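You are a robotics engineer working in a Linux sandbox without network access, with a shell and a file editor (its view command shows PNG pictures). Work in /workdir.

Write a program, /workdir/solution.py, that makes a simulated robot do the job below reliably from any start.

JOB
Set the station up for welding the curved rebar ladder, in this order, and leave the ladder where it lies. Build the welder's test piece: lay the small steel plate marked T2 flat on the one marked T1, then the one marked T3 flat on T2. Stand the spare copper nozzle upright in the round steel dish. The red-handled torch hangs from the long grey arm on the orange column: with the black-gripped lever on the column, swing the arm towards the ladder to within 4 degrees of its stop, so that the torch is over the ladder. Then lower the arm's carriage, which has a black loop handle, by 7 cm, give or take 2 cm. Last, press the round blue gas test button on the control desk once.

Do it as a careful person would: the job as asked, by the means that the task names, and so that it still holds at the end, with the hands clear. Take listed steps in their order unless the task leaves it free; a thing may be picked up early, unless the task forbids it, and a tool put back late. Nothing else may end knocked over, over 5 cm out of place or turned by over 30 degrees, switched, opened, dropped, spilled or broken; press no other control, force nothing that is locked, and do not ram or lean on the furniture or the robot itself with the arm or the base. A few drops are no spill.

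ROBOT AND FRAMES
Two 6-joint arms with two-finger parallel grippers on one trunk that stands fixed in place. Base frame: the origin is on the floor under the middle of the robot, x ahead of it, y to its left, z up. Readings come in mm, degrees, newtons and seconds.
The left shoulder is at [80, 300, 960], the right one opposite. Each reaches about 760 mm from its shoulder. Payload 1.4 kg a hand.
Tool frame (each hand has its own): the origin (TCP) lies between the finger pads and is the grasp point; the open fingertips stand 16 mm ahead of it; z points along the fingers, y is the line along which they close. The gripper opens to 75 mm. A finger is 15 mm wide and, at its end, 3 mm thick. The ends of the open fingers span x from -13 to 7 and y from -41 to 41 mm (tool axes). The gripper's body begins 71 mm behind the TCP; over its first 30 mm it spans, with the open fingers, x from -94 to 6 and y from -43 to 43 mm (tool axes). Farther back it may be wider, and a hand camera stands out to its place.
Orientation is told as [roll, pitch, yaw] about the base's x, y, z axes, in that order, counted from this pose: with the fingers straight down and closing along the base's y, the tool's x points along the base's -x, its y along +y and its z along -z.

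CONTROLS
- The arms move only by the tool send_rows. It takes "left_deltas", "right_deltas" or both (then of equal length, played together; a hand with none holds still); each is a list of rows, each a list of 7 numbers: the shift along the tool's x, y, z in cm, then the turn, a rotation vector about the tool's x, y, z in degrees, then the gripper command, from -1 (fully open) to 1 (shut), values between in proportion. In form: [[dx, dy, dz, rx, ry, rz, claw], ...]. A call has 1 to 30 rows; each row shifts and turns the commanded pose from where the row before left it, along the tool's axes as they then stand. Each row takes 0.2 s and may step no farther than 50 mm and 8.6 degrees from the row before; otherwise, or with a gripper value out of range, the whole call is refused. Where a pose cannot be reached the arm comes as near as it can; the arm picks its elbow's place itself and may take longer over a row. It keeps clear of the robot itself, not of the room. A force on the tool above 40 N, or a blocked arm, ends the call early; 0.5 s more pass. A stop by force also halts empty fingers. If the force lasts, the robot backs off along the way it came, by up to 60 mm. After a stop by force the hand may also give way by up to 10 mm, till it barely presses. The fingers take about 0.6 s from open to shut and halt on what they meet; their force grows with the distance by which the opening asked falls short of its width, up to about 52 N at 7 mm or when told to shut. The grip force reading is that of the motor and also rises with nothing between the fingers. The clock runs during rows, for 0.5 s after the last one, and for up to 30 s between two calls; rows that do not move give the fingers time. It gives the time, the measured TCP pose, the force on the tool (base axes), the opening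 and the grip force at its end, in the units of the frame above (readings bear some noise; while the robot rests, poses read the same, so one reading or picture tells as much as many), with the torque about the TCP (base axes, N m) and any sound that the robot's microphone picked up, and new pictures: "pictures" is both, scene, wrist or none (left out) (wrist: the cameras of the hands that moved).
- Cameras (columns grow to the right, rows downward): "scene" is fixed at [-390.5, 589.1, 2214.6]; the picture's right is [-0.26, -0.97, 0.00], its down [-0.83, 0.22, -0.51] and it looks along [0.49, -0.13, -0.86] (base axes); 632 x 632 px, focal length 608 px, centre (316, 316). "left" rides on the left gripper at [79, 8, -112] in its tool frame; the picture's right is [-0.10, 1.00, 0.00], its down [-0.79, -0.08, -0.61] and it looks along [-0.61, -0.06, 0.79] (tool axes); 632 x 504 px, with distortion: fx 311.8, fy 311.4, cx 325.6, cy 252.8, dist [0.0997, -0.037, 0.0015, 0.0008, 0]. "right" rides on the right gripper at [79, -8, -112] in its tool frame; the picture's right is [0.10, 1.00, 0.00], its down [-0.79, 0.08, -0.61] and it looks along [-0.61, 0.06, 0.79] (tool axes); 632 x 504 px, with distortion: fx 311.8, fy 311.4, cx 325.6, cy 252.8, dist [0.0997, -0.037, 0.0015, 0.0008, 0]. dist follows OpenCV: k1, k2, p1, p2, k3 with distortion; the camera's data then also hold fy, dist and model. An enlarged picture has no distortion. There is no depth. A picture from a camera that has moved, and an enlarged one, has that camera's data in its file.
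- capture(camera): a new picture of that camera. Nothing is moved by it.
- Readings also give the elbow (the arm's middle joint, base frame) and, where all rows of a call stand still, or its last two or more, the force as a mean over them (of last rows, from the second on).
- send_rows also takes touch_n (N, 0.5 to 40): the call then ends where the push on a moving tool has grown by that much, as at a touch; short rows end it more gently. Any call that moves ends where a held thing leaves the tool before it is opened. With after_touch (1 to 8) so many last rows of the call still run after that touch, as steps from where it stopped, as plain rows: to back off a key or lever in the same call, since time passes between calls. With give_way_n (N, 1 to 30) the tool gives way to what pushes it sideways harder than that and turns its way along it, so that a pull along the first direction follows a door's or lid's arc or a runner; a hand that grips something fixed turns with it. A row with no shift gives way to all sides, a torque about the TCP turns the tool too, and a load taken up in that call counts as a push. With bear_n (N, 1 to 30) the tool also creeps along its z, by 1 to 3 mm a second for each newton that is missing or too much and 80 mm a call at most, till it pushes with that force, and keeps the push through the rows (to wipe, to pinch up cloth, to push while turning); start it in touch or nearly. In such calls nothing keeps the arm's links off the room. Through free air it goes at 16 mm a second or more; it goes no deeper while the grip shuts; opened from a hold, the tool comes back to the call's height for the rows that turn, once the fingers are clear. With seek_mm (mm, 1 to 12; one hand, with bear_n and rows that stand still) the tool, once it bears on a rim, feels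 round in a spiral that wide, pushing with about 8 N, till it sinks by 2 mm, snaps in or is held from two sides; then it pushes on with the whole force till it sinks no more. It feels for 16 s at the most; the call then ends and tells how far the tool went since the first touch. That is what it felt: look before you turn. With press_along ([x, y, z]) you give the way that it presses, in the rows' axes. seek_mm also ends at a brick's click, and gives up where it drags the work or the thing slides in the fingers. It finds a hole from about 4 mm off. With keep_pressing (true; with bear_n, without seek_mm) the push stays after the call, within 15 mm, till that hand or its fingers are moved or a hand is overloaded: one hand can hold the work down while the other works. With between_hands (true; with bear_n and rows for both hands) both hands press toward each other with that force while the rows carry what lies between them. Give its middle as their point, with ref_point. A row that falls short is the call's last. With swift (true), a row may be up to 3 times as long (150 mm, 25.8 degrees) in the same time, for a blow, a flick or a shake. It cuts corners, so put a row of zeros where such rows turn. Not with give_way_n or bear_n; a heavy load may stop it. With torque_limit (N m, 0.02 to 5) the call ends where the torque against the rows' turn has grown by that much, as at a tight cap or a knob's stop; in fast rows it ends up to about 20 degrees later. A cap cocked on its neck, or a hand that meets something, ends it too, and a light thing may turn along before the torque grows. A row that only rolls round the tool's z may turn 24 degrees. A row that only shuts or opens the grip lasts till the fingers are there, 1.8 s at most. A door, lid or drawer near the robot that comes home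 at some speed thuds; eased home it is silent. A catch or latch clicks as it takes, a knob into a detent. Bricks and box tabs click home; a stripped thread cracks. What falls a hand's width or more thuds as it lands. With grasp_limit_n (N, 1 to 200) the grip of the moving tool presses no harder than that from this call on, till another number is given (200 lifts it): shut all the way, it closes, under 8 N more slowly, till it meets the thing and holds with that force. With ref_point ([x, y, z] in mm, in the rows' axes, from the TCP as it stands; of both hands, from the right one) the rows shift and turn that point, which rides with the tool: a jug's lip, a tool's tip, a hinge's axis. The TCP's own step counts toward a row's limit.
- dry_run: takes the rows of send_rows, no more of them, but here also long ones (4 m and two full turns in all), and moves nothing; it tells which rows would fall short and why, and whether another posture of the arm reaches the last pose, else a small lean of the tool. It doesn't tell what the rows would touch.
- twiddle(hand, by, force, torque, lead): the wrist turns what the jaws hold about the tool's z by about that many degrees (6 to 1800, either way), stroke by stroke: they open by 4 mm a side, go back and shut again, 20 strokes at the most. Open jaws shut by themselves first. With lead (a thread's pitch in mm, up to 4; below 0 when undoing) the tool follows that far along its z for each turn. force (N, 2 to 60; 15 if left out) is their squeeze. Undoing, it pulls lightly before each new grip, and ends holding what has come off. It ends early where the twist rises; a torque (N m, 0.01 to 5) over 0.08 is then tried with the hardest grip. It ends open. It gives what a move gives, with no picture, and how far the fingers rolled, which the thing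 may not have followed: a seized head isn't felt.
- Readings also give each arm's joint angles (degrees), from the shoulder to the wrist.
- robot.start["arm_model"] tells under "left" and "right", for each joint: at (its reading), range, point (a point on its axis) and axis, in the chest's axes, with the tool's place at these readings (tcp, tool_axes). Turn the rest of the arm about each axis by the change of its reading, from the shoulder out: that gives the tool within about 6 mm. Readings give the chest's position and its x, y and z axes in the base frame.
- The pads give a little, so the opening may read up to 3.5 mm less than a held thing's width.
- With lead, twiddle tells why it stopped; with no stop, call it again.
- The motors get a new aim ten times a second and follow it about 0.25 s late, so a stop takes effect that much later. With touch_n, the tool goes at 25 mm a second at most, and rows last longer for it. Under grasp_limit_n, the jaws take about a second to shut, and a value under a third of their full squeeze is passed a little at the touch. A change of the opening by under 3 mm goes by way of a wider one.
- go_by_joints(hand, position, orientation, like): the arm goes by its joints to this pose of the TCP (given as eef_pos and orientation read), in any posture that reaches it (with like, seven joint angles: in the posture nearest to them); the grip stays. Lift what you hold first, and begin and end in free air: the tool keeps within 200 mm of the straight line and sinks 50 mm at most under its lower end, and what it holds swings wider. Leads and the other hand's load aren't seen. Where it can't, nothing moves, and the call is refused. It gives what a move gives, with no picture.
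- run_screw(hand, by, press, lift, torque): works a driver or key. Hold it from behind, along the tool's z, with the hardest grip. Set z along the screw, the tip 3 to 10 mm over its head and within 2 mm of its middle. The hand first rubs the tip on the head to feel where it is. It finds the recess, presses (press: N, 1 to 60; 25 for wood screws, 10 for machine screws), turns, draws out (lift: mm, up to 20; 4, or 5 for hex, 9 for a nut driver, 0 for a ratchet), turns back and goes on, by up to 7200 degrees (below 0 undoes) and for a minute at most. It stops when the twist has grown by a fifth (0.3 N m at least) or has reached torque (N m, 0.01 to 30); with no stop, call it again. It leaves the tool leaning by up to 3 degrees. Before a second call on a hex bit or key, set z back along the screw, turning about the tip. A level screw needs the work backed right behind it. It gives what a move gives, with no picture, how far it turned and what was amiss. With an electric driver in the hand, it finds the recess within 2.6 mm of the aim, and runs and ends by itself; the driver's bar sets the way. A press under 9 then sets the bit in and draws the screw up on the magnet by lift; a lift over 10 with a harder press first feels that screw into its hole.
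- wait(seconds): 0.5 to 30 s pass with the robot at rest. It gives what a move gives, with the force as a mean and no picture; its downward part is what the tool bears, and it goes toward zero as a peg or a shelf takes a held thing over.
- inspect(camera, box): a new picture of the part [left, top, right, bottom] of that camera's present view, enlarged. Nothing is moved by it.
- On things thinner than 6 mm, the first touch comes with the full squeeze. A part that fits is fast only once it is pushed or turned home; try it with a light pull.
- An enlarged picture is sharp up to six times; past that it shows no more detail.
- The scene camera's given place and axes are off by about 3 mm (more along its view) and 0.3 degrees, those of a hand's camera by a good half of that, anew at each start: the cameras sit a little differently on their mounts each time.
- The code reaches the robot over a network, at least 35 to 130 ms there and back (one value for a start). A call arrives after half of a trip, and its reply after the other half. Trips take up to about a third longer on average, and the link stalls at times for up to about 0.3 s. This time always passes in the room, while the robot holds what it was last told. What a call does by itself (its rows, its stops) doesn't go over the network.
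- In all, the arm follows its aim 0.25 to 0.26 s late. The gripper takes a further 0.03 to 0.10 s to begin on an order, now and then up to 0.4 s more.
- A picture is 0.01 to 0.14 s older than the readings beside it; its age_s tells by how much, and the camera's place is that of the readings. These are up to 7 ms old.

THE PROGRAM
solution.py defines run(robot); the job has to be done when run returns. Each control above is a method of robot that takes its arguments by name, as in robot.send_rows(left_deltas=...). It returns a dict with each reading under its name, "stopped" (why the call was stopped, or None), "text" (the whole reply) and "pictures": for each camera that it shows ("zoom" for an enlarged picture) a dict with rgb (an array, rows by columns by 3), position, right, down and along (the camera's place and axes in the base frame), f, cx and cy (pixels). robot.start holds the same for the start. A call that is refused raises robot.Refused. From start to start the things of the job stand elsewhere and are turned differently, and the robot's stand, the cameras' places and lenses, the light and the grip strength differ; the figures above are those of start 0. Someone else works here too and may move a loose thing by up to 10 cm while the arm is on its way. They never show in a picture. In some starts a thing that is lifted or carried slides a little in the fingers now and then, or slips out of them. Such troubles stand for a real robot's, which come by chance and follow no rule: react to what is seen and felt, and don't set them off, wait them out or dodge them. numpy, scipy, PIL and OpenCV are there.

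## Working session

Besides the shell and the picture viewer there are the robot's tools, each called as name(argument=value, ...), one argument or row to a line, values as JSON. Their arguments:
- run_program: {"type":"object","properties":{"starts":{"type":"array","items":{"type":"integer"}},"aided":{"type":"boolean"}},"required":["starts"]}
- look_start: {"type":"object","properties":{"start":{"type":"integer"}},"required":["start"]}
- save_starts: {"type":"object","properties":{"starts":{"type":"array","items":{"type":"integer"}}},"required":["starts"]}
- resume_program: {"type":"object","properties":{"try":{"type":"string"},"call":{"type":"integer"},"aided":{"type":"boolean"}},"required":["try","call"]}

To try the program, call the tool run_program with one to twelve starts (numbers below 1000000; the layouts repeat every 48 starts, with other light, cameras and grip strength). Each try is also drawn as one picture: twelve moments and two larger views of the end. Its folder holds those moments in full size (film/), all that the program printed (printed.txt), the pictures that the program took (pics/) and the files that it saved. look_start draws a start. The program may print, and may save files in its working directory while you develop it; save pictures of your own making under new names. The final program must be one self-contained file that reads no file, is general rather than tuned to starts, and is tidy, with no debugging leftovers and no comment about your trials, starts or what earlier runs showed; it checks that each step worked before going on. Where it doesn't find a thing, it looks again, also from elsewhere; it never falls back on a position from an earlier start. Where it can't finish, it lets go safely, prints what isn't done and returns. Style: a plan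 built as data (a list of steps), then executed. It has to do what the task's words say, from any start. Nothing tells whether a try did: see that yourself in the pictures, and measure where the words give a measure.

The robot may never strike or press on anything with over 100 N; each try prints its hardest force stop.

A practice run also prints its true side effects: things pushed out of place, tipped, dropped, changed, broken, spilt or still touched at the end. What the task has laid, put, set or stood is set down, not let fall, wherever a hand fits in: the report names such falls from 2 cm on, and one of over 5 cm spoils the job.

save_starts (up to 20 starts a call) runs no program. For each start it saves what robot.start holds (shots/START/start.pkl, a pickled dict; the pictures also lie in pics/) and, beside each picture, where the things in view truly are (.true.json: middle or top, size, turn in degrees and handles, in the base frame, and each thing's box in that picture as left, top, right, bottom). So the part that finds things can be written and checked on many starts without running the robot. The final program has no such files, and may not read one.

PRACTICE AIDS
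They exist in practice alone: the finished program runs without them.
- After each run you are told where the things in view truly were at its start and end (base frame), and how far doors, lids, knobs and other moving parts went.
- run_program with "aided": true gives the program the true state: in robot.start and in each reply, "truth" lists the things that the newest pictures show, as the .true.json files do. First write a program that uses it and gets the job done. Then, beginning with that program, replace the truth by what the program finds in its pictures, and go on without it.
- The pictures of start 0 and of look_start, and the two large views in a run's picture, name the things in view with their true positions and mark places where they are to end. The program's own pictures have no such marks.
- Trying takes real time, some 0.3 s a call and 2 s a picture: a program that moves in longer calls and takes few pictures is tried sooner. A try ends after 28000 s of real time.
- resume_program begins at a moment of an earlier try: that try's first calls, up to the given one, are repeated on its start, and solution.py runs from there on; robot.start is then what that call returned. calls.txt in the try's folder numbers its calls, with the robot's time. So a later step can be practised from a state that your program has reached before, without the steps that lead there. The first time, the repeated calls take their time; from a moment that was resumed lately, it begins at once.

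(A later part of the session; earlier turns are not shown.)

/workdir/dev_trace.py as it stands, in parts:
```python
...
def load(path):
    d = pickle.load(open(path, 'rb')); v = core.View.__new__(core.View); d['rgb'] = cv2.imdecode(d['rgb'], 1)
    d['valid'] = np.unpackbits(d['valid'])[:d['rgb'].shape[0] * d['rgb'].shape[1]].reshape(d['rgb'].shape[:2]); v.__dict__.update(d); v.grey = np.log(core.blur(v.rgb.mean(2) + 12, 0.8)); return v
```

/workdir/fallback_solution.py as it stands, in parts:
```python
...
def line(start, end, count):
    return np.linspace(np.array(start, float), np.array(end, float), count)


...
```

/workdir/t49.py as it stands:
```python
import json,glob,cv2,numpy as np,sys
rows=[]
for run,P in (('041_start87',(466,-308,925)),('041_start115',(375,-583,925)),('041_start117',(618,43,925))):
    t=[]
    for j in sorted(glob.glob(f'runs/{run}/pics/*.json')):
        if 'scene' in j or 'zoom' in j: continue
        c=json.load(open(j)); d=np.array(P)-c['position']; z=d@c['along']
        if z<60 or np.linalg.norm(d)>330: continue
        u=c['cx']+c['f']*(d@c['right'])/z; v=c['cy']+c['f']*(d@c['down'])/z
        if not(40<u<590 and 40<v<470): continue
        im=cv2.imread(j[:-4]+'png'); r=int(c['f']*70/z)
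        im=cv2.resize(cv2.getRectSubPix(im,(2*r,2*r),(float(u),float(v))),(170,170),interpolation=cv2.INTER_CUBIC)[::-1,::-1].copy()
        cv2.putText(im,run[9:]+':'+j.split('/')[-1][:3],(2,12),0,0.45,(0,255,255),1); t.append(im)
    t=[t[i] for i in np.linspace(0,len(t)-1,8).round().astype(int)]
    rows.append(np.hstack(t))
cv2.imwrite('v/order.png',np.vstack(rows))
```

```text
truly, at the end (base frame, mm): steel test coupon middle [387.0, 83.0, 925.0], turned 50.0 degrees; copper gas nozzle middle [599.0, -216.0, 951.0], turned -102.0 degrees; steel parts dish middle [611.0, -218.0, 921.0], turned 38.0 degrees; torch swing lever middle [270.0, 953.0, 1192.0], turned to 0.0 degrees (shut 0.0, open 32.0); torch lift carriage middle [257.0, 911.0, 1189.0], slid to 21.5 (shut -8.0, open 100.0); gas test button middle [18.0, 725.0, 930.0], slid to -0.0 (shut 0.0, open 5.0); curved rebar ladder middle [1295.0, -295.0, 913.0], turned 180.0 degrees; weld button middle [110.0, 725.0, 930.0], slid to -0.0 (shut 0.0, open 5.0); wire brush middle [605.0, 460.0, 920.0], turned -87.0 degrees; pusher valve knob middle [110.0, 815.0, 938.0], turned to 0.0 degrees (shut 0.0, open 76.0); spanner middle [665.0, 390.0, 904.0], turned -96.0 degrees; torch arm middle [336.0, 852.0, 1273.0], slid to 100.0 (shut 0.0, open 220.0); clamp valve knob middle [18.0, 815.0, 938.0], turned to 0.0 degrees (shut 0.0, open 76.0)
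truly, parts that move: torch swing lever turns from 0 (shut) to 32 (open) degrees: 25 at the start, -0 to 25 on the way, 0 at the end; torch lift carriage slides from -8 (shut) to 100 (open) mm: 90 at the start, 21.5 to 90 on the way, 21.5 at the end; gas test button slides from 0 (shut) to 5 (open) mm: -0 at the start, -0 to 5 on the way, -0 at the end; weld button slides from 0 (shut) to 5 (open) mm: -0 at the start, -0 to -0 on the way, -0 at the end; pusher valve knob turns from 0 (shut) to 76 (open) degrees: 0 at the start, 0 to 0 on the way, 0 at the end; clamp valve knob turns from 0 (shut) to 76 (open) degrees: 0 at the start, 0 to 0 on the way, 0 at the end; near outer centring finger slides from 0 (shut) to 170 (open) mm: 0 at the start, 0 to 0 on the way, 0 at the end; bend button slides from 0 (shut) to 5 (open) mm: -0 at the start, -0 to -0 on the way, -0 at the end

start 149: the program ran to its end; ended at 563 s after 289 calls; force stops 0; side effects: none; picture: runs/042_start149/film.png
truly, at the start (base frame, mm): steel test coupon middle [621.0, -338.0, 905.0], turned -134.0 degrees; steel test coupon middle [416.0, -401.0, 905.0], turned -82.0 degrees; steel test coupon middle [290.0, -571.0, 905.0], turned -61.0 degrees; copper gas nozzle middle [29.0, -790.0, 936.0], turned -113.0 degrees; steel parts dish middle [256.0, -870.0, 921.0], turned -46.0 degrees; torch swing lever middle [867.0, 197.0, 1192.0], turned to 25.0 degrees (shut 0.0, open 32.0); torch lift carriage middle [840.0, 162.0, 1257.0], slid to 90.0 (shut -8.0, open 100.0); gas test button middle [525.0, 217.0, 930.0], slid to -0.0 (shut 0.0, open 5.0); curved rebar ladder middle [707.0, -1407.0, 913.0], turned 135.0 degrees; return button middle [395.0, 347.0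, 930.0], slid to -0.0 (shut 0.0, open 5.0); welder switch middle [459.0, 411.0, 938.0], turned to 0.0 degrees (shut 0.0, open 76.0); emergency stop button middle [269.0, 481.0, 960.0], slid to 0.0 (shut 0.0, open 7.0); current dial middle [524.0, 346.0, 941.0], turned to 0.0 degrees (shut 0.0, open 240.0); main switch middle [394.0, 476.0, 938.0], turned to 0.0 degrees (shut 0.0, open 76.0); clamp valve knob middle [589.0, 281.0, 938.0], turned to 0.0 degrees (shut 0.0, open 76.0); weld button middle [590.0, 152.0, 930.0], slid to -0.0 (shut 0.0, open 5.0)
truly, at the end (base frame, mm): steel test coupon middle [417.0, -407.0, 915.0], turned 98.0 degrees; steel test coupon middle [416.0, -401.0, 905.0], turned -82.0 degrees; steel test coupon middle [417.0, -404.0, 925.0], turned -81.0 degrees; copper gas nozzle middle [257.0, -872.0, 951.0], turned -90.0 degrees; steel parts dish middle [256.0, -870.0, 921.0], turned -46.0 degrees; torch swing lever middle [865.0, 200.0, 1192.0], turned to 0.0 degrees (shut 0.0, open 32.0); torch lift carriage middle [826.0, 179.0, 1186.0], slid to 18.7 (shut -8.0, open 100.0); gas test button middle [525.0, 217.0, 930.0], slid to -0.0 (shut 0.0, open 5.0); curved rebar ladder middle [707.0, -1407.0, 913.0], turned 135.0 degrees; emergency stop button middle [269.0, 481.0, 960.0], slid to 0.0 (shut 0.0, open 7.0); main switch middle [394.0, 476.0, 938.0], turned to 0.0 degrees (shut 0.0, open 76.0); return button middle [395.0, 347.0, 930.0], slid to -0.0 (shut 0.0, open 5.0); welder switch middle [459.0, 411.0, 938.0], turned to 0.0 degrees (shut 0.0, open 76.0); bend button middle [460.0, 282.0, 930.0], slid to -0.0 (shut 0.0, open 5.0); current dial middle [524.0, 346.0, 941.0], turned to 0.0 degrees (shut 0.0, open 240.0); ribbed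 cross bar middle [450.0, -675.0, 904.0], turned -133.0 degrees
truly, parts that move: torch swing lever turns from 0 (shut) to 32 (open) degrees: 25 at the start, 0 to 25 on the way, 0 at the end; torch lift carriage slides from -8 (shut) to 100 (open) mm: 90 at the start, 18.7 to 90 on the way, 18.7 at the end; gas test button slides from 0 (shut) to 5 (open) mm: -0 at the start, -0 to 5 on the way, -0 at the end; return button slides from 0 (shut) to 5 (open) mm: -0 at the start, -0 to -0 on the way, -0 at the end; welder switch turns from 0 (shut) to 76 (open) degrees: 0 at the start, 0 to 0 on the way, 0 at the end; emergency stop button slides from 0 (shut) to 7 (open) mm: 0 at the start, 0 to 0 on the way, 0 at the end; current dial turns from 0 (shut) to 240 (open) degrees: 0 at the start, 0 to 0 on the way, 0 at the end; main switch turns from 0 (shut) to 76 (open) degrees: 0 at the start, 0 to 0 on the way, 0 at the end
lay plate T3 on T2: T3 is no longer where it was
lay plate T3 on T2: the right arm was stopped: stopped in row 8 (right hand): the held thing left the tool; the commanded pose is now the measured one

start 150: the program ran to its end; ended at 524 s after 259 calls; force stops 0; side effects: none; picture: runs/042_start150/film.png
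truly, at the start (base frame, mm): steel test coupon middle [665.0, 115.0, 905.0], turned 170.0 degrees; steel test coupon middle [502.0, -44.0, 905.0], turned 144.0 degrees; steel test coupon middle [599.0, -8.0, 905.0], turned 7.0 degrees; copper gas nozzle middle [716.0, -419.0, 936.0], turned -172.0 degrees; steel parts dish middle [586.0, -221.0, 921.0], turned 99.0 degrees; torch swing lever middle [273.0, 952.0, 1192.0], turned to 25.0 degrees (shut 0.0, open 32.0); torch lift carriage middle [279.0, 909.0, 1257.0], slid to 90.0 (shut -8.0, open 100.0); gas test button middle [18.0, 725.0, 930.0], slid to -0.0 (shut 0.0, open 5.0); curved rebar ladder middle [1295.0, -295.0, 913.0], turned 180.0 degrees; wire brush middle [605.0, 460.0, 920.0], turned -87.0 degrees; spanner middle [665.0, 390.0, 904.0], turned -96.0 degrees
truly, at the end (base frame, mm): steel test coupon middle [505.0, -47.0, 915.0], turned 144.0 degrees; steel test coupon middle [502.0, -44.0, 905.0], turned 144.0 degrees; steel test coupon middle [502.0, -48.0, 925.0], turned -26.0 degrees; copper gas nozzle middle [534.0, -188.0, 951.0], turned -149.0 degrees; steel parts dish middle [530.0, -188.0, 921.0], turned 103.0 degrees; torch swing lever middle [270.0, 953.0, 1192.0], turned to 0.0 degrees (shut 0.0, open 32.0); torch lift carriage middle [257.0, 911.0, 1193.0], slid to 25.7 (shut -8.0, open 100.0); gas test button middle [18.0, 725.0, 930.0], slid to -0.0 (shut 0.0, open 5.0); curved rebar ladder middle [1295.0, -295.0, 913.0], turned 180.0 degrees; weld button middle [110.0, 725.0, 930.0], slid to -0.0 (shut 0.0, open 5.0); wire brush middle [605.0, 460.0, 920.0], turned -87.0 degrees; pusher valve knob middle [110.0, 815.0, 938.0], turned to 0.0 degrees (shut 0.0, open 76.0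); torch arm middle [336.0, 852.0, 1277.0], slid to 100.0 (shut 0.0, open 220.0); spanner middle [665.0, 390.0, 904.0], turned -96.0 degrees; clamp valve knob middle [18.0, 815.0, 938.0], turned to 0.0 degrees (shut 0.0, open 76.0)
truly, parts that move: torch swing lever turns from 0 (shut) to 32 (open) degrees: 25 at the start, -0 to 25 on the way, 0 at the end; torch lift carriage slides from -8 (shut) to 100 (open) mm: 90 at the start, 25.7 to 90 on the way, 25.7 at the end; gas test button slides from 0 (shut) to 5 (open) mm: -0 at the start, -0 to 5 on the way, -0 at the end; weld button slides from 0 (shut) to 5 (open) mm: -0 at the start, -0 to -0 on the way, -0 at the end; pusher valve knob turns from 0 (shut) to 76 (open) degrees: 0 at the start, 0 to 0 on the way, 0 at the end; clamp valve knob turns from 0 (shut) to 76 (open) degrees: 0 at the start, 0 to 0 on the way, 0 at the end; near outer centring finger slides from 0 (shut) to 170 (open) mm: 0 at the start, 0 to 0 on the way, 0 at the end; bend button slides from 0 (shut) to 5 (open) mm: -0 at the start, -0 to -0 on the way, -0 at the end
stand the nozzle in the dish: nozzle cannot be brought onto dish

start 151: the program ran to its end; ended at 461 s after 234 calls; force stops 0; side effects: none; picture: runs/042_start151/film.png
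truly, at the start (base frame, mm): steel test coupon middle [563.0, 137.0, 905.0], turned -162.0 degrees; steel test coupon middle [492.0, -71.0, 905.0], turned -40.0 degrees; steel test coupon middle [507.0, -192.0, 905.0], turned -166.0 degrees; copper gas nozzle middle [603.0, -472.0, 936.0], turned 61.0 degrees; steel parts dish middle [746.0, -453.0, 921.0], turned 140.0 degrees; torch swing lever middle [423.0, 902.0, 1192.0], turned to 25.0 degrees (shut 0.0, open 32.0); torch lift carriage middle [429.0, 859.0, 1257.0], slid to 90.0 (shut -8.0, open 100.0); gas test button middle [168.0, 675.0, 930.0], slid to -0.0 (shut 0.0, open 5.0); curved rebar ladder middle [1445.0, -345.0, 913.0], turned 180.0 degrees; ribbed cross bar middle [745.0, -187.0, 904.0], turned -88.0 degrees; wire brush middle [755.0, 410.0, 920.0], turned -87.0 degrees; weld button middle [260.0, 675.0, 930.0], slid to -0.0 (shut 0.0, open 5.0); ribbed cross bar middle [775.0, -175.0, 904.0], turned -89.0 degrees; spanner middle [815.0, 340.0, 904.0], turned -96.0 degrees; ribbed cross bar middle [805.0, -163.0, 904.0], turned -91.0 degrees
truly, at the end (base frame, mm): steel test coupon middle [496.0, -74.0, 915.0], turned 140.0 degrees; steel test coupon middle [492.0, -71.0, 905.0], turned -40.0 degrees; steel test coupon middle [497.0, -74.0, 925.0], turned 140.0 degrees; copper gas nozzle middle [741.0, -450.0, 951.0], turned 12.0 degrees; steel parts dish middle [746.0, -453.0, 921.0], turned 140.0 degrees; torch swing lever middle [420.0, 903.0, 1192.0], turned to 0.0 degrees (shut 0.0, open 32.0); torch lift carriage middle [407.0, 861.0, 1184.0], slid to 17.2 (shut -8.0, open 100.0); gas test button middle [168.0, 675.0, 930.0], slid to -0.0 (shut 0.0, open 5.0); curved rebar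 ladder middle [1445.0, -345.0, 913.0], turned 180.0 degrees; weld button middle [260.0, 675.0, 930.0], slid to -0.0 (shut 0.0, open 5.0); pusher valve knob middle [260.0, 765.0, 938.0], turned to 0.0 degrees (shut 0.0, open 76.0); bend button middle [76.0, 675.0, 930.0], slid to -0.0 (shut 0.0, open 5.0); clamp valve knob middle [168.0, 765.0, 938.0], turned to 0.0 degrees (shut 0.0, open 76.0); current dial middle [76.0, 765.0, 941.0], turned to 0.0 degrees (shut 0.0, open 240.0); return button middle [-16.0, 675.0, 930.0], slid to -0.0 (shut 0.0, open 5.0); torch arm middle [486.0, 802.0, 1269.0], slid to 100.0 (shut 0.0, open 220.0)
truly, parts that move: torch swing lever turns from 0 (shut) to 32 (open) degrees: 25 at the start, -0 to 25 on the way, 0 at the end; torch lift carriage slides from -8 (shut) to 100 (open) mm: 90 at the start, 17.2 to 90 on the way, 17.2 at the end; gas test button slides from 0 (shut) to 5 (open) mm: -0 at the start, -0 to 5 on the way, -0 at the end; weld button slides from 0 (shut) to 5 (open) mm: -0 at the start, -0 to -0 on the way, -0 at the end; pusher valve knob turns from 0 (shut) to 76 (open) degrees: 0 at the start, 0 to 0 on the way, 0 at the end; return button slides from 0 (shut) to 5 (open) mm: -0 at the start, -0 to -0 on the way, -0 at the end; bend button slides from 0 (shut) to 5 (open) mm: -0 at the start, -0 to -0 on the way, -0 at the end; clamp valve knob turns from 0 (shut) to 76 (open) degrees: 0 at the start, 0 to 0 on the way, 0 at the end

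start 152: the program ran to its end; ended at 494 s after 260 calls; force stops 0; side effects: none; picture: runs/042_start152/film.png
truly, at the start (base frame, mm): steel test coupon middle [559.0, 119.0, 905.0], turned -91.0 degrees; steel test coupon middle [622.0, -111.0, 905.0], turned -121.0 degrees; steel test coupon middle [634.0, -190.0, 905.0], turned -180.0 degrees; copper gas nozzle middle [521.0, -482.0, 936.0], turned 152.0 degrees; steel parts dish middle [598.0, -335.0, 921.0], turned -58.0 degrees; torch swing lever middle [473.0, 852.0, 1192.0], turned to 25.0 degrees (shut 0.0, open 32.0); torch lift carriage middle [479.0, 809.0, 1257.0], slid to 90.0 (shut -8.0, open 100.0); gas test button middle [218.0, 625.0, 930.0], slid to -0.0 (shut 0.0, open 5.0); curved rebar ladder middle [1495.0, -395.0, 913.0], turned 180.0 degrees; weld button middle [310.0, 625.0, 930.0], slid to -0.0 (shut 0.0, open 5.0); ribbed cross bar middle [739.0, -174.0, 904.0], turned -88.0 degrees; ribbed cross bar middle [769.0, -162.0, 904.0], turned -89.0 degrees; wire brush middle [805.0, 360.0, 920.0], turned -87.0 degrees; bend button middle [126.0, 625.0, 930.0], slid to -0.0 (shut 0.0, open 5.0); pusher valve knob middle [310.0, 715.0, 938.0], turned to 0.0 degrees (shut 0.0, open 76.0); ribbed cross bar middle [799.0, -150.0, 904.0], turned -91.0 degrees
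truly, at the end (base frame, mm): steel test coupon middle [626.0, -118.0, 915.0], turned -122.0 degrees; steel test coupon middle [622.0, -111.0, 905.0], turned -121.0 degrees; steel test coupon middle [630.0, -118.0, 925.0], turned -129.0 degrees; copper gas nozzle middle [603.0, -333.0, 951.0], turned 172.0 degrees; steel parts dish middle [598.0, -335.0, 921.0], turned -58.0 degrees; torch swing lever middle [470.0, 853.0, 1192.0], turned to 0.0 degrees (shut 0.0, open 32.0); torch lift carriage middle [457.0, 811.0, 1187.0], slid to 19.5 (shut -8.0, open 100.0); gas test button middle [218.0, 625.0, 930.0], slid to -0.0 (shut 0.0, open 5.0); curved rebar ladder middle [1495.0, -395.0, 913.0], turned 180.0 degrees; weld button middle [310.0, 625.0, 930.0], slid to -0.0 (shut 0.0, open 5.0); pusher valve knob middle [310.0, 715.0, 938.0], turned to 0.0 degrees (shut 0.0, open 76.0); bend button middle [126.0, 625.0, 930.0], slid to -0.0 (shut 0.0, open 5.0); clamp valve knob middle [218.0, 715.0, 938.0], turned to 0.0 degrees (shut 0.0, open 76.0); current dial middle [126.0, 715.0, 941.0], turned to 0.0 degrees (shut 0.0, open 240.0); return button middle [34.0, 625.0, 930.0], slid to -0.0 (shut 0.0, open 5.0); welder switch middle [34.0, 715.0, 938.0], turned to 0.0 degrees (shut 0.0, open 76.0)
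truly, parts that move: torch swing lever turns from 0 (shut) to 32 (open) degrees: 25 at the start, -0 to 25 on the way, 0 at the end; torch lift carriage slides from -8 (shut) to 100 (open) mm: 90 at the start, 19.5 to 90 on the way, 19.5 at the end; gas test button slides from 0 (shut) to 5 (open) mm: -0 at the start, -0 to 5 on the way, -0 at the end; weld button slides from 0 (shut) to 5 (open) mm: -0 at the start, -0 to -0 on the way, -0 at the end; bend button slides from 0 (shut) to 5 (open) mm: -0 at the start, -0 to -0 on the way, -0 at the end; pusher valve knob turns from 0 (shut) to 76 (open) degrees: 0 at the start, 0 to 0 on the way, 0 at the end; return button slides from 0 (shut) to 5 (open) mm: -0 at the start, -0 to -0 on the way, -0 at the end; clamp valve knob turns from 0 (shut) to 76 (open) degrees: 0 at the start, 0 to 0 on the way, 0 at the end
lay plate T3 on T2: the right arm was stopped: stopped in row 4 (right hand): the held thing left the tool; the commanded pose is now the measured one

start 153: the program ran to its end; ended at 440 s after 228 calls; force stops 0; side effects: none; picture: runs/042_start153/film.png
truly, at the start (base frame, mm): steel test coupon middle [517.0, -240.0, 905.0], turned 127.0 degrees; steel test coupon middle [453.0, -402.0, 905.0], turned -102.0 degrees; steel test coupon middle [335.0, -564.0, 905.0], turned -39.0 degrees; copper gas nozzle middle [269.0, -838.0, 936.0], turned -168.0 degrees; steel parts dish middle [184.0, -591.0, 921.0], turned 141.0 degrees; torch swing lever middle [831.0, 233.0, 1192.0], turned to 25.0 degrees (shut 0.0, open 32.0); torch lift carriage middle [805.0, 198.0, 1257.0], slid to 90.0 (shut -8.0, open 100.0); gas test button middle [490.0, 252.0, 930.0], slid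 to -0.0 (shut 0.0, open 5.0); bend button middle [425.0, 317.0, 930.0], slid to -0.0 (shut 0.0, open 5.0); return button middle [360.0, 383.0, 930.0], slid to -0.0 (shut 0.0, open 5.0); current dial middle [489.0, 381.0, 941.0], turned to 0.0 degrees (shut 0.0, open 240.0); weld button middle [555.0, 187.0, 930.0], slid to -0.0 (shut 0.0, open 5.0); main switch middle [359.0, 511.0, 938.0], turned to 0.0 degrees (shut 0.0, open 76.0); emergency stop button middle [233.0, 516.0, 960.0], slid to 0.0 (shut 0.0, open 7.0); ribbed cross bar middle [451.0, -602.0, 904.0], turned -133.0 degrees; ribbed cross bar middle [481.0, -615.0, 904.0], turned -134.0 degrees
truly, at the end (base frame, mm): steel test coupon middle [451.0, -404.0, 915.0], turned 78.0 degrees; steel test coupon middle [453.0, -402.0, 905.0], turned -102.0 degrees; steel test coupon middle [452.0, -402.0, 925.0], turned -82.0 degrees; copper gas nozzle middle [187.0, -599.0, 951.0], turned -169.0 degrees; steel parts dish middle [184.0, -591.0, 921.0], turned 141.0 degrees; torch swing lever middle [829.0, 235.0, 1192.0], turned to 0.0 degrees (shut 0.0, open 32.0); torch lift carriage middle [790.0, 214.0, 1186.0], slid to 19.0 (shut -8.0, open 100.0); gas test button middle [490.0, 252.0, 930.0], slid to -0.0 (shut 0.0, open 5.0); curved rebar ladder middle [672.0, -1372.0, 913.0], turned 135.0 degrees; emergency stop button middle [233.0, 516.0, 960.0], slid to 0.0 (shut 0.0, open 7.0); return button middle [360.0, 383.0, 930.0], slid to -0.0 (shut 0.0, open 5.0); main switch middle [359.0, 511.0, 938.0], turned to 0.0 degrees (shut 0.0, open 76.0); welder switch middle [424.0, 446.0, 938.0], turned to 0.0 degrees (shut 0.0, open 76.0); bend button middle [425.0, 317.0, 930.0], slid to -0.0 (shut 0.0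, open 5.0); current dial middle [489.0, 381.0, 941.0], turned to 0.0 degrees (shut 0.0, open 240.0); clamp valve knob middle [554.0, 316.0, 938.0], turned to 0.0 degrees (shut 0.0, open 76.0)
truly, parts that move: torch swing lever turns from 0 (shut) to 32 (open) degrees: 25 at the start, -0 to 25 on the way, 0 at the end; torch lift carriage slides from -8 (shut) to 100 (open) mm: 90 at the start, 19 to 90 on the way, 19 at the end; gas test button slides from 0 (shut) to 5 (open) mm: -0 at the start, -0 to 5 on the way, -0 at the end; bend button slides from 0 (shut) to 5 (open) mm: -0 at the start, -0 to -0 on the way, -0 at the end; return button slides from 0 (shut) to 5 (open) mm: -0 at the start, -0 to -0 on the way, -0 at the end; current dial turns from 0 (shut) to 240 (open) degrees: 0 at the start, 0 to 0 on the way, 0 at the end; weld button slides from 0 (shut) to 5 (open) mm: -0 at the start, -0 to -0 on the way, -0 at the end; main switch turns from 0 (shut) to 76 (open) degrees: 0 at the start, 0 to 0 on the way, 0 at the end

start 154: the program ran to its end; ended at 468 s after 241 calls; force stops 0; side effects: none; picture: runs/042_start154/film.png
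truly, at the start (base frame, mm): steel test coupon middle [560.0, 104.0, 905.0], turned 111.0 degrees; steel test coupon middle [556.0, -47.0, 905.0], turned 18.0 degrees; steel test coupon middle [540.0, -172.0, 905.0], turned -129.0 degrees; copper gas nozzle middle [719.0, -464.0, 936.0], turned 27.0 degrees; steel parts dish middle [566.0, -447.0, 921.0], turned -78.0 degrees; torch swing lever middle [473.0, 852.0, 1192.0], turned to 25.0 degrees (shut 0.0, open 32.0); torch lift carriage middle [479.0, 809.0, 1257.0], slid to 90.0 (shut -8.0, open 100.0); gas test button middle [218.0, 625.0, 930.0], slid to -0.0 (shut 0.0, open 5.0); curved rebar ladder middle [1495.0, -395.0, 913.0], turned 180.0 degrees; ribbed cross bar middle [678.0, -174.0, 904.0], turned -88.0 degrees; weld button middle [310.0, 625.0, 930.0], slid to -0.0 (shut 0.0, open 5.0); ribbed cross bar middle [708.0, -162.0, 904.0], turned -89.0 degrees; ribbed cross bar middle [738.0, -150.0, 904.0], turned -91.0 degrees; wire brush middle [805.0, 360.0, 920.0], turned -87.0 degrees; pusher valve knob middle [310.0, 715.0, 938.0], turned to 0.0 degrees (shut 0.0, open 76.0); bend button middle [126.0, 625.0, 930.0], slid to -0.0 (shut 0.0, open 5.0)
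truly, at the end (base frame, mm): steel test coupon middle [562.0, -52.0, 915.0], turned 167.0 degrees; steel test coupon middle [556.0, -47.0, 905.0], turned 18.0 degrees; steel test coupon middle [561.0, -50.0, 925.0], turned 168.0 degrees; copper gas nozzle middle [573.0, -448.0, 951.0], turned 16.0 degrees; steel parts dish middle [566.0, -447.0, 921.0], turned -78.0 degrees; torch swing lever middle [470.0, 853.0, 1192.0], turned to 0.0 degrees (shut 0.0, open 32.0); torch lift carriage middle [457.0, 811.0, 1187.0], slid to 19.4 (shut -8.0, open 100.0); gas test button middle [218.0, 625.0, 930.0], slid to -0.0 (shut 0.0, open 5.0); curved rebar ladder middle [1495.0, -395.0, 913.0], turned 180.0 degrees; weld button middle [310.0, 625.0, 930.0], slid to -0.0 (shut 0.0, open 5.0); pusher valve knob middle [310.0, 715.0, 938.0], turned to 0.0 degrees (shut 0.0, open 76.0); bend button middle [126.0, 625.0, 930.0], slid to -0.0 (shut 0.0, open 5.0); clamp valve knob middle [218.0, 715.0, 938.0], turned to 0.0 degrees (shut 0.0, open 76.0); current dial middle [126.0, 715.0, 941.0], turned to 0.0 degrees (shut 0.0, open 240.0); return button middle [34.0, 625.0, 930.0], slid to -0.0 (shut 0.0, open 5.0); welder switch middle [34.0, 715.0, 938.0], turned to 0.0 degrees (shut 0.0, open 76.0)
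truly, parts that move: torch swing lever turns from 0 (shut) to 32 (open) degrees: 25 at the start, -0 to 25 on the way, 0 at the end; torch lift carriage slides from -8 (shut) to 100 (open) mm: 90 at the start, 19.4 to 90 on the way, 19.4 at the end; gas test button slides from 0 (shut) to 5 (open) mm: -0 at the start, -0 to 5 on the way, -0 at the end; weld button slides from 0 (shut) to 5 (open) mm: -0 at the start, -0 to -0 on the way, -0 at the end; pusher valve knob turns from 0 (shut) to 76 (open) degrees: 0 at the start, 0 to 0 on the way, 0 at the end; bend button slides from 0 (shut) to 5 (open) mm: -0 at the start, -0 to -0 on the way, -0 at the end; return button slides from 0 (shut) to 5 (open) mm: -0 at the start, -0 to -0 on the way, -0 at the end; clamp valve knob turns from 0 (shut) to 76 (open) degrees: 0 at the start, 0 to 0 on the way, 0 at the end

start 156: the program ran to its end; ended at 606 s after 316 calls; force stops 0; side effects: none; picture: runs/042_start156/film.png
truly, at the start (base frame, mm): steel test coupon middle [542.0, 123.0, 905.0], turned 130.0 degrees; steel test coupon middle [637.0, 35.0, 905.0], turned -8.0 degrees; steel test coupon middle [470.0, -67.0, 905.0], turned 134.0 degrees; copper gas nozzle middle [675.0, -481.0, 936.0], turned -180.0 degrees; steel parts dish middle [668.0, -344.0, 921.0], turned 111.0 degrees; torch swing lever middle [273.0, 952.0, 1192.0], turned to 25.0 degrees (shut 0.0, open 32.0); torch lift carriage middle [279.0, 909.0, 1257.0], slid to 90.0 (shut -8.0, open 100.0); gas test button middle [18.0, 725.0, 930.0], slid to -0.0 (shut 0.0, open 5.0); curved rebar ladder middle [1295.0, -295.0, 913.0], turned 180.0 degrees; wire brush middle [605.0, 460.0, 920.0], turned -87.0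 degrees; spanner middle [665.0, 390.0, 904.0], turned -96.0 degrees
truly, at the end (base frame, mm): steel test coupon middle [640.0, 33.0, 915.0], turned 172.0 degrees; steel test coupon middle [637.0, 35.0, 905.0], turned -8.0 degrees; steel test coupon middle [643.0, 31.0, 925.0], turned 172.0 degrees; copper gas nozzle middle [672.0, -345.0, 951.0], turned -158.0 degrees; steel parts dish middle [668.0, -344.0, 921.0], turned 112.0 degrees; torch swing lever middle [270.0, 953.0, 1192.0], turned to 0.0 degrees (shut 0.0, open 32.0); torch lift carriage middle [257.0, 911.0, 1185.0], slid to 17.4 (shut -8.0, open 100.0); gas test button middle [18.0, 725.0, 930.0], slid to -0.0 (shut 0.0, open 5.0); curved rebar ladder middle [1295.0, -295.0, 913.0], turned 180.0 degrees; weld button middle [110.0, 725.0, 930.0], slid to -0.0 (shut 0.0, open 5.0); wire brush middle [605.0, 460.0, 920.0], turned -87.0 degrees; pusher valve knob middle [110.0, 815.0, 938.0], turned to 0.0 degrees (shut 0.0, open 76.0); torch arm middle [336.0, 852.0, 1269.0], slid to 100.0 (shut 0.0, open 220.0); spanner middle [665.0, 390.0, 904.0], turned -96.0 degrees; clamp valve knob middle [18.0, 815.0, 938.0], turned to 0.0 degrees (shut 0.0, open 76.0)
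truly, parts that move: torch swing lever turns from 0 (shut) to 32 (open) degrees: 25 at the start, -0 to 25 on the way, 0 at the end; torch lift carriage slides from -8 (shut) to 100 (open) mm: 90 at the start, 17.4 to 90 on the way, 17.4 at the end; gas test button slides from 0 (shut) to 5 (open) mm: -0 at the start, -0 to 5 on the way, -0 at the end; near outer centring finger slides from 0 (shut) to 170 (open) mm: 0 at the start, 0 to 0 on the way, 0 at the end; weld button slides from 0 (shut) to 5 (open) mm: -0 at the start, -0 to -0 on the way, -0 at the end; bend button slides from 0 (shut) to 5 (open) mm: -0 at the start, -0 to -0 on the way, -0 at the end; return button slides from 0 (shut) to 5 (open) mm: -0 at the start, -0 to -0 on the way, -0 at the end; welder switch turns from 0 (shut) to 76 (open) degrees: 0 at the start, 0 to 0 on the way, 0 at the end
lay plate T2 on T1: the left arm was stopped: stopped in row 10 (left hand): the held thing left the tool; the commanded pose is now the measured one
lay plate T2 on T1: the left arm was stopped: stopped in row 1 (left hand): the held thing left the tool; the commanded pose is now the measured one
lay plate T3 on T2: the left arm was stopped: stopped in row 11 (left hand): the held thing left the tool; the commanded pose is now the measured one

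start 157: the program ran to its end; ended at 401 s after 211 calls; force stops 0; side effects: none; picture: runs/042_start157/film.png
truly, at the start (base frame, mm): steel test coupon middle [487.0, -441.0, 905.0], turned 11.0 degrees; steel test coupon middle [472.0, -558.0, 905.0], turned -11.0 degrees; steel test coupon middle [356.0, -629.0, 905.0], turned -82.0 degrees; copper gas nozzle middle [48.0, -840.0, 936.0], turned 112.0 degrees; steel parts dish middle [174.0, -679.0, 921.0], turned -17.0 degrees; torch swing lever middle [867.0, 197.0, 1192.0], turned to 25.0 degrees (shut 0.0, open 32.0); torch lift carriage middle [840.0, 162.0, 1257.0], slid to 90.0 (shut -8.0, open 100.0); gas test button middle [525.0, 217.0, 930.0], slid to -0.0 (shut 0.0, open 5.0); curved rebar ladder middle [707.0, -1407.0, 913.0], turned 135.0 degrees; return button middle [395.0, 347.0, 930.0], slid to -0.0 (shut 0.0, open 5.0); welder switch middle [459.0, 411.0, 938.0], turned to 0.0 degrees (shut 0.0, open 76.0); current dial middle [524.0, 346.0, 941.0], turned to 0.0 degrees (shut 0.0, open 240.0); main switch middle [394.0, 476.0, 938.0], turned to 0.0 degrees (shut 0.0, open 76.0); clamp valve knob middle [589.0, 281.0, 938.0], turned to 0.0 degrees (shut 0.0, open 76.0); ribbed cross bar middle [420.0, -704.0, 904.0], turned -133.0 degrees; weld button middle [590.0, 152.0, 930.0], slid to -0.0 (shut 0.0, open 5.0)
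truly, at the end (base frame, mm): steel test coupon middle [471.0, -558.0, 925.0], turned -10.0 degrees; copper gas nozzle middle [176.0, -681.0, 951.0], turned 132.0 degrees; steel parts dish middle [174.0, -679.0, 921.0], turned -17.0 degrees; torch swing lever middle [865.0, 200.0, 1192.0], turned to 0.0 degrees (shut 0.0, open 32.0); torch lift carriage middle [826.0, 179.0, 1185.0], slid to 17.7 (shut -8.0, open 100.0); gas test button middle [525.0, 217.0, 930.0], slid to -0.0 (shut 0.0, open 5.0); curved rebar ladder middle [707.0, -1407.0, 913.0], turned 135.0 degrees; emergency stop button middle [269.0, 481.0, 960.0], slid to 0.0 (shut 0.0, open 7.0); air gauge needle middle [348.0, 569.0, 988.0], turned to -0.0 degrees (shut 0.0, open 270.0); ammeter needle middle [404.0, 513.0, 988.0], turned to -0.0 degrees (shut 0.0, open 270.0); main switch middle [394.0, 476.0, 938.0], turned to 0.0 degrees (shut 0.0, open 76.0); return button middle [395.0, 347.0, 930.0], slid to -0.0 (shut 0.0, open 5.0); air supply lever middle [167.0, 611.0, 893.0], turned to 0.0 degrees (shut 0.0, open 90.0); welder switch middle [459.0, 411.0, 938.0], turned to 0.0 degrees (shut 0.0, open 76.0); bend button middle [460.0, 282.0, 930.0], slid to -0.0 (shut 0.0, open 5.0); current dial middle [524.0, 346.0, 941.0], turned to 0.0 degrees (shut 0.0, open 240.0)
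truly, parts that move: torch swing lever turns from 0 (shut) to 32 (open) degrees: 25 at the start, -0 to 25 on the way, 0 at the end; torch lift carriage slides from -8 (shut) to 100 (open) mm: 90 at the start, 17.7 to 90 on the way, 17.7 at the end; gas test button slides from 0 (shut) to 5 (open) mm: -0 at the start, -0 to 5 on the way, -0 at the end; return button slides from 0 (shut) to 5 (open) mm: -0 at the start, -0 to -0 on the way, -0 at the end; welder switch turns from 0 (shut) to 76 (open) degrees: 0 at the start, 0 to 0 on the way, 0 at the end; current dial turns from 0 (shut) to 240 (open) degrees: 0 at the start, 0 to 0 on the way, 0 at the end; main switch turns from 0 (shut) to 76 (open) degrees: 0 at the start, 0 to 0 on the way, 0 at the end; clamp valve knob turns from 0 (shut) to 76 (open) degrees: 0 at the start, 0 to 0 on the way, 0 at the end
```

```bash
cd /workdir && sed -i "s/for run,P in .*/for run,P in (('042_start144',(580,127,925)),('042_start147',(388,83,925)),('042_start157',(471,-558,925))):/" t49.py && python3 t49.py && python3 - <<'E'
import glob,json,cv2,numpy as np
run='runs/042_start150'
c=json.load(open(run+'/pics/000_scene.json'))
def px(P):
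    d=np.array(P)-c['position']; z=d@c['along']; return c['cx']+c['f']*(d@c['right'])/z, c['cy']+c['f']*(d@c['down'])/z
u,v=px((560,-230,921)); t=[]
for f in sorted(glob.glob(run+'/film/*.png'))[:8]:
    im=cv2.imread(f); s=im.shape[0]/632
    im=cv2.resize(cv2.getRectSubPix(im,(int(190*s),int(190*s)),(u*s,v*s)),(340,340),interpolation=cv2.INTER_CUBIC)
    cv2.putText(im,'150: '+f.split('/')[-1],(3,16),0,0.55,(0,0,255),2); t.append(im)
cv2.imwrite('v/check.png',np.vstack([cv2.imread('v/order.png'),np.hstack(t[:4]),np.hstack(t[4:])]))
E
cmp solution.py runs/042_start157/solution.py && echo same-as-tested; python3 lint.py solution.py; grep -nE "open\(|pickle|truth|imwrite|imread|np\.load|np\.save|import (os|sys|core)" solution.py; grep -nE "#.*(start [0-9]|trial|earlier run|debug)" solution.py; grep -c . runs/04[012]*/printed.txt | grep -v ':0'
```

```text
same-as-tested
runs/041_start107/printed.txt:2
runs/041_start122/printed.txt:1
runs/041_start127/printed.txt:1
runs/042_start146/printed.txt:1
runs/042_start149/printed.txt:2
runs/042_start150/printed.txt:1
runs/042_start152/printed.txt:1
runs/042_start156/printed.txt:3
```

View /workdir/v/check.png

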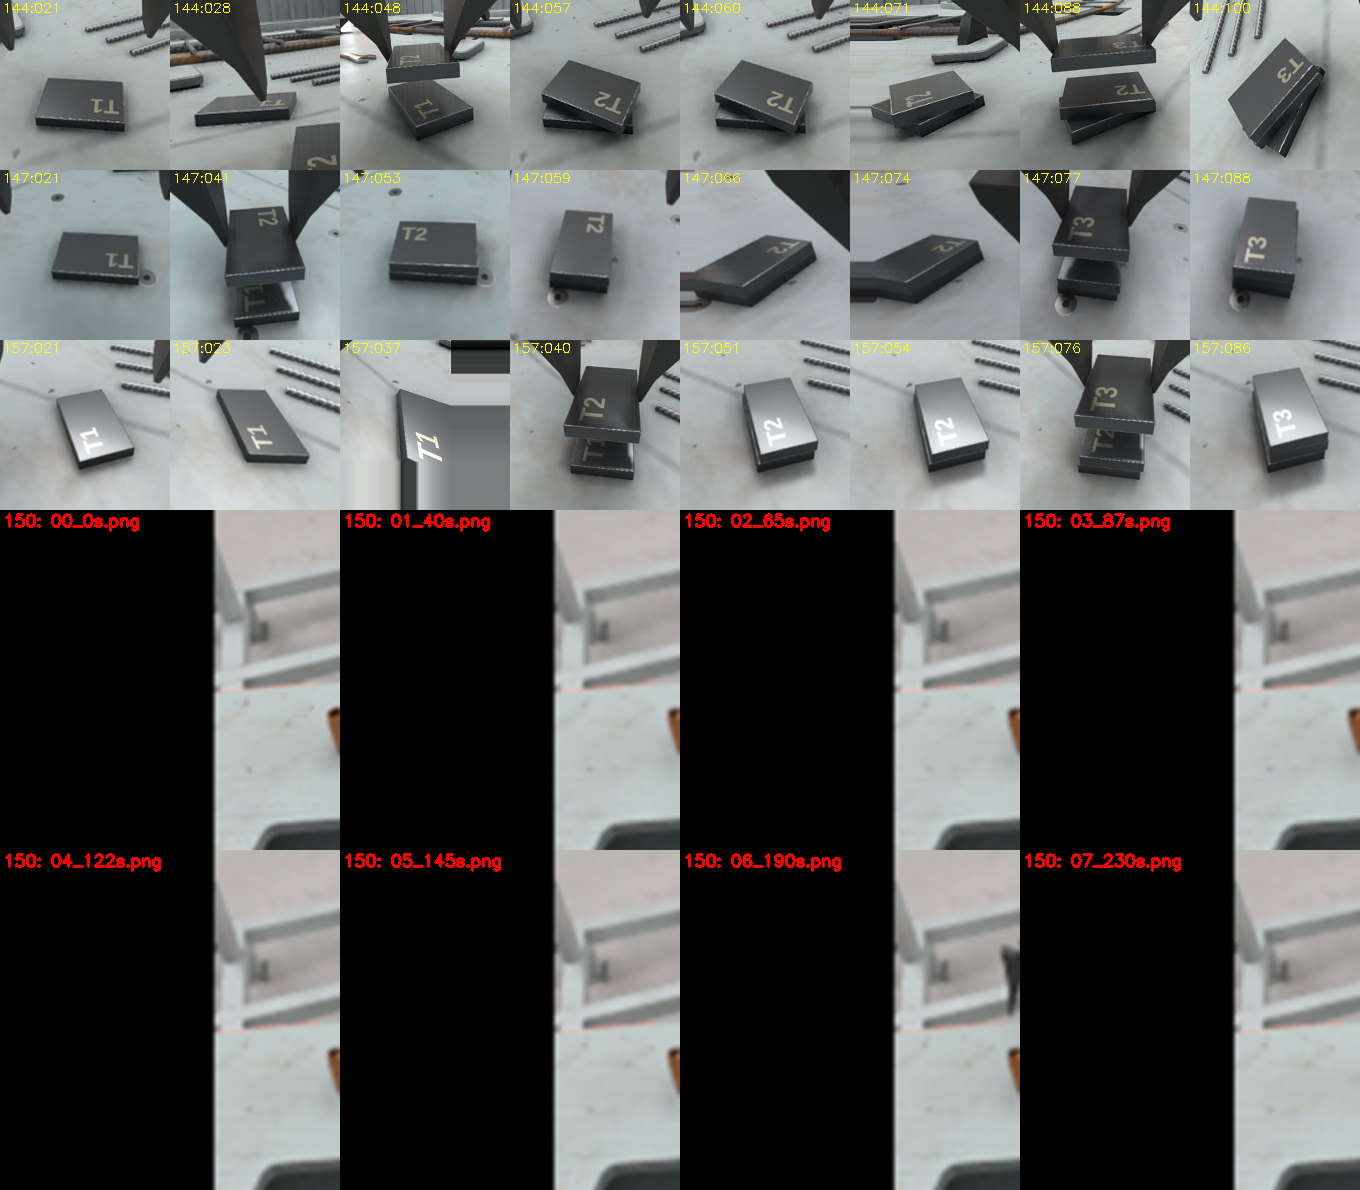

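```bash
cd /workdir && cmp solution.py fallback_solution.py && echo same && wc -l solution.py && grep -nE "open\(|pickle|truth|imwrite|np\.load|np\.save" solution.py | head; ls | head -50
```

```text
same
2003 solution.py
__pycache__
build.sh
cal.py
cal2.py
clean_v2.py
core.py
dev.py
dev_head.py
dev_trace.py
devlog.py
e1.py
e10.py
e2.py
e3.py
e4.py
e5.py
e6.py
e7.py
e8.py
e9.py
ed.py
fallback_solution.py
kin.py
lg.sh
lint.py
mk.sh
mont.py
o1.txt
o2.txt
pics
reach.py
runs
sg.sh
shots
solution.py
src
src_v1
src_v2
src_v3
st.py
start0
sv.py
t1.py
t10.py
t11.py
t12.py
t13.py
t14.py
t15.py
t16.py
```

```bash
cd /workdir && ls runs | tail -5; d=$(ls -d runs/04[012]*/*150* 2>/dev/null); echo $d; ls runs/042* | head -30; for x in $d; do ls $x; ls $x/film; cat $x/printed.txt | head -60; done
```

```text
042_start152
042_start153
042_start154
042_start156
042_start157

runs/042_start144:
calls.txt
film
film.png
pics
printed.txt
solution.py

runs/042_start145:
calls.txt
film
film.png
pics
printed.txt
solution.py

runs/042_start146:
calls.txt
film
film.png
pics
printed.txt
solution.py

runs/042_start147:
calls.txt
film
film.png
pics
printed.txt
```

```bash
cd /workdir/runs/042_start150 && ls film; ls pics | grep png | tr '\n' ' '; echo; cat printed.txt | head -40; wc -l calls.txt; python3 -c "
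from PIL import Image
import glob
print(Image.open(sorted(glob.glob('film/*'))[0]).size)"
```

```text
00_0s.png
01_40s.png
02_65s.png
03_87s.png
04_122s.png
05_145s.png
06_190s.png
07_230s.png
08_300s.png
09_359s.png
10_444s.png
11_524s.png
000_left.png 000_right.png 000_scene.png 006_zoom.png 007_zoom.png 008_zoom.png 009_zoom.png 010_zoom.png 011_zoom.png 012_zoom.png 013_zoom.png 014_zoom.png 015_zoom.png 016_zoom.png 017_zoom.png 021_left.png 024_left.png 031_left.png 044_left.png 048_left.png 060_left.png 066_right.png 069_right.png 075_right.png 087_right.png 092_right.png 102_right.png 105_right.png 109_right.png 114_right.png 125_right.png 128_right.png 132_right.png 150_right.png 152_right.png 155_right.png 157_right.png 162_right.png 169_right.png 173_right.png 184_right.png 190_left.png 193_left.png 195_left.png 197_left.png 199_left.png 202_left.png 226_left.png 229_left.png 232_left.png 234_left.png 266_left.png 268_left.png 272_left.png 274_left.png 277_left.png 279_left.png 
stand the nozzle in the dish: nozzle cannot be brought onto dish
259 calls.txt
(640, 400)
```

View /workdir/runs/042_start150/film.png

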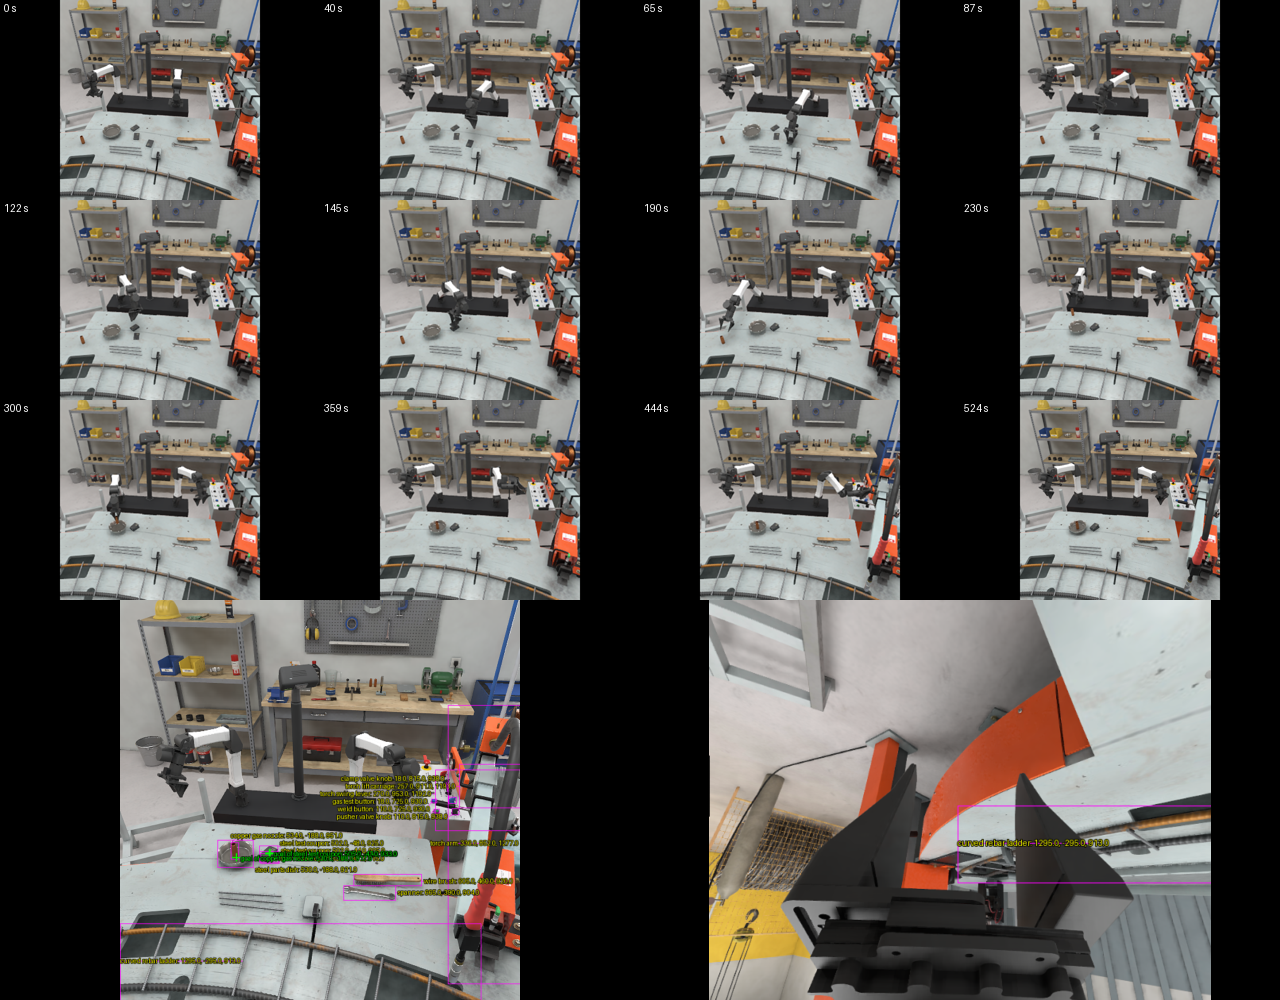

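```bash
cd /workdir/runs/042_start150 && python3 - <<'E'
import cv2,glob,os,numpy as np
fs=sorted(glob.glob('film/*'))[:9]
T=[]
for f in fs:
    im=cv2.imread(f)
    c=im[170:310,150:320]
    c=cv2.resize(c,None,fx=2.6,fy=2.6,interpolation=cv2.INTER_CUBIC)
    for y in (int((262-170)*2.6),): cv2.line(c,(0,y),(c.shape[1],y),(0,255,255),1)
    x=int((223-150)*2.6); cv2.line(c,(x,0),(x,c.shape[0]),(0,255,255),1)
    cv2.putText(c,os.path.basename(f),(4,20),0,0.7,(0,0,255),2)
    T.append(c)
cv2.imwrite('/workdir/v/dish150.png',np.vstack([np.hstack(T[i:i+3]) for i in (0,3,6)]))
E
cut -c1-150 calls.txt | sed -n 55,165p
```

```text
55 114.7 s send_rows
56 114.8 s capture
57 122.1 s send_rows
58 128.7 s send_rows
59 129.7 s send_rows
60 129.7 s capture
61 131.3 s send_rows
62 132.1 s send_rows
63 132.9 s send_rows
64 133.6 s send_rows
65 134.4 s send_rows
66 135.3 s send_rows
67 137.0 s send_rows
68 138.8 s send_rows
69 139.5 s send_rows
70 140.4 s send_rows
71 140.4 s capture
72 143.4 s send_rows
73 144.1 s send_rows
74 144.9 s send_rows
75 144.9 s capture
76 146.8 s send_rows
77 147.6 s send_rows
78 148.9 s send_rows
79 149.7 s send_rows
80 151.5 s send_rows
81 152.2 s go_by_joints
82 153.8 s send_rows
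83 159.3 s send_rows
84 159.4 s capture
85 167.1 s send_rows
86 167.2 s capture
87 174.4 s send_rows
88 176.8 s send_rows
89 176.8 s capture
90 183.1 s send_rows
91 189.7 s send_rows
92 192.1 s send_rows
93 192.1 s capture
94 194.1 s send_rows
95 194.8 s send_rows
96 195.6 s send_rows
97 196.5 s send_rows
98 197.5 s send_rows
99 198.8 s send_rows
100 201.0 s send_rows
101 201.8 s send_rows
102 202.5 s send_rows
103 202.6 s capture
104 209.7 s send_rows
105 210.4 s send_rows
106 210.5 s capture
107 217.6 s send_rows
108 218.3 s send_rows
109 218.4 s capture
110 220.8 s send_rows
111 221.6 s send_rows
112 222.3 s send_rows
113 223.2 s send_rows
114 224.6 s send_rows
115 225.3 s send_rows
116 226.4 s send_rows
117 227.6 s send_rows
118 229.9 s send_rows
119 230.7 s send_rows
120 232.3 s send_rows
121 234.6 s send_rows
122 235.6 s send_rows
123 242.4 s send_rows
124 244.9 s send_rows
125 245.0 s capture
126 252.5 s send_rows
127 252.5 s capture
128 266.5 s send_rows
129 266.5 s capture
130 271.9 s send_rows
131 271.9 s capture
132 282.7 s send_rows
133 284.4 s send_rows
134 285.2 s send_rows
135 285.3 s capture
136 287.5 s send_rows
137 288.2 s send_rows
138 289.2 s send_rows
139 289.9 s send_rows
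140 291.3 s send_rows
141 293.5 s send_rows
142 293.5 s capture
143 299.6 s send_rows
144 300.4 s send_rows
145 300.5 s capture
146 303.8 s send_rows
147 304.6 s send_rows
148 305.4 s send_rows
149 306.1 s send_rows
150 307.5 s send_rows
151 308.5 s send_rows
152 309.2 s send_rows
153 310.4 s send_rows
154 312.9 s send_rows
155 314.8 s send_rows
156 314.9 s capture
157 317.8 s send_rows
158 322.8 s send_rows
159 330.6 s send_rows
160 333.5 s send_rows
161 333.6 s capture
162 337.9 s send_rows
163 338.0 s capture
164 342.5 s send_rows
165 342.6 s capture
```

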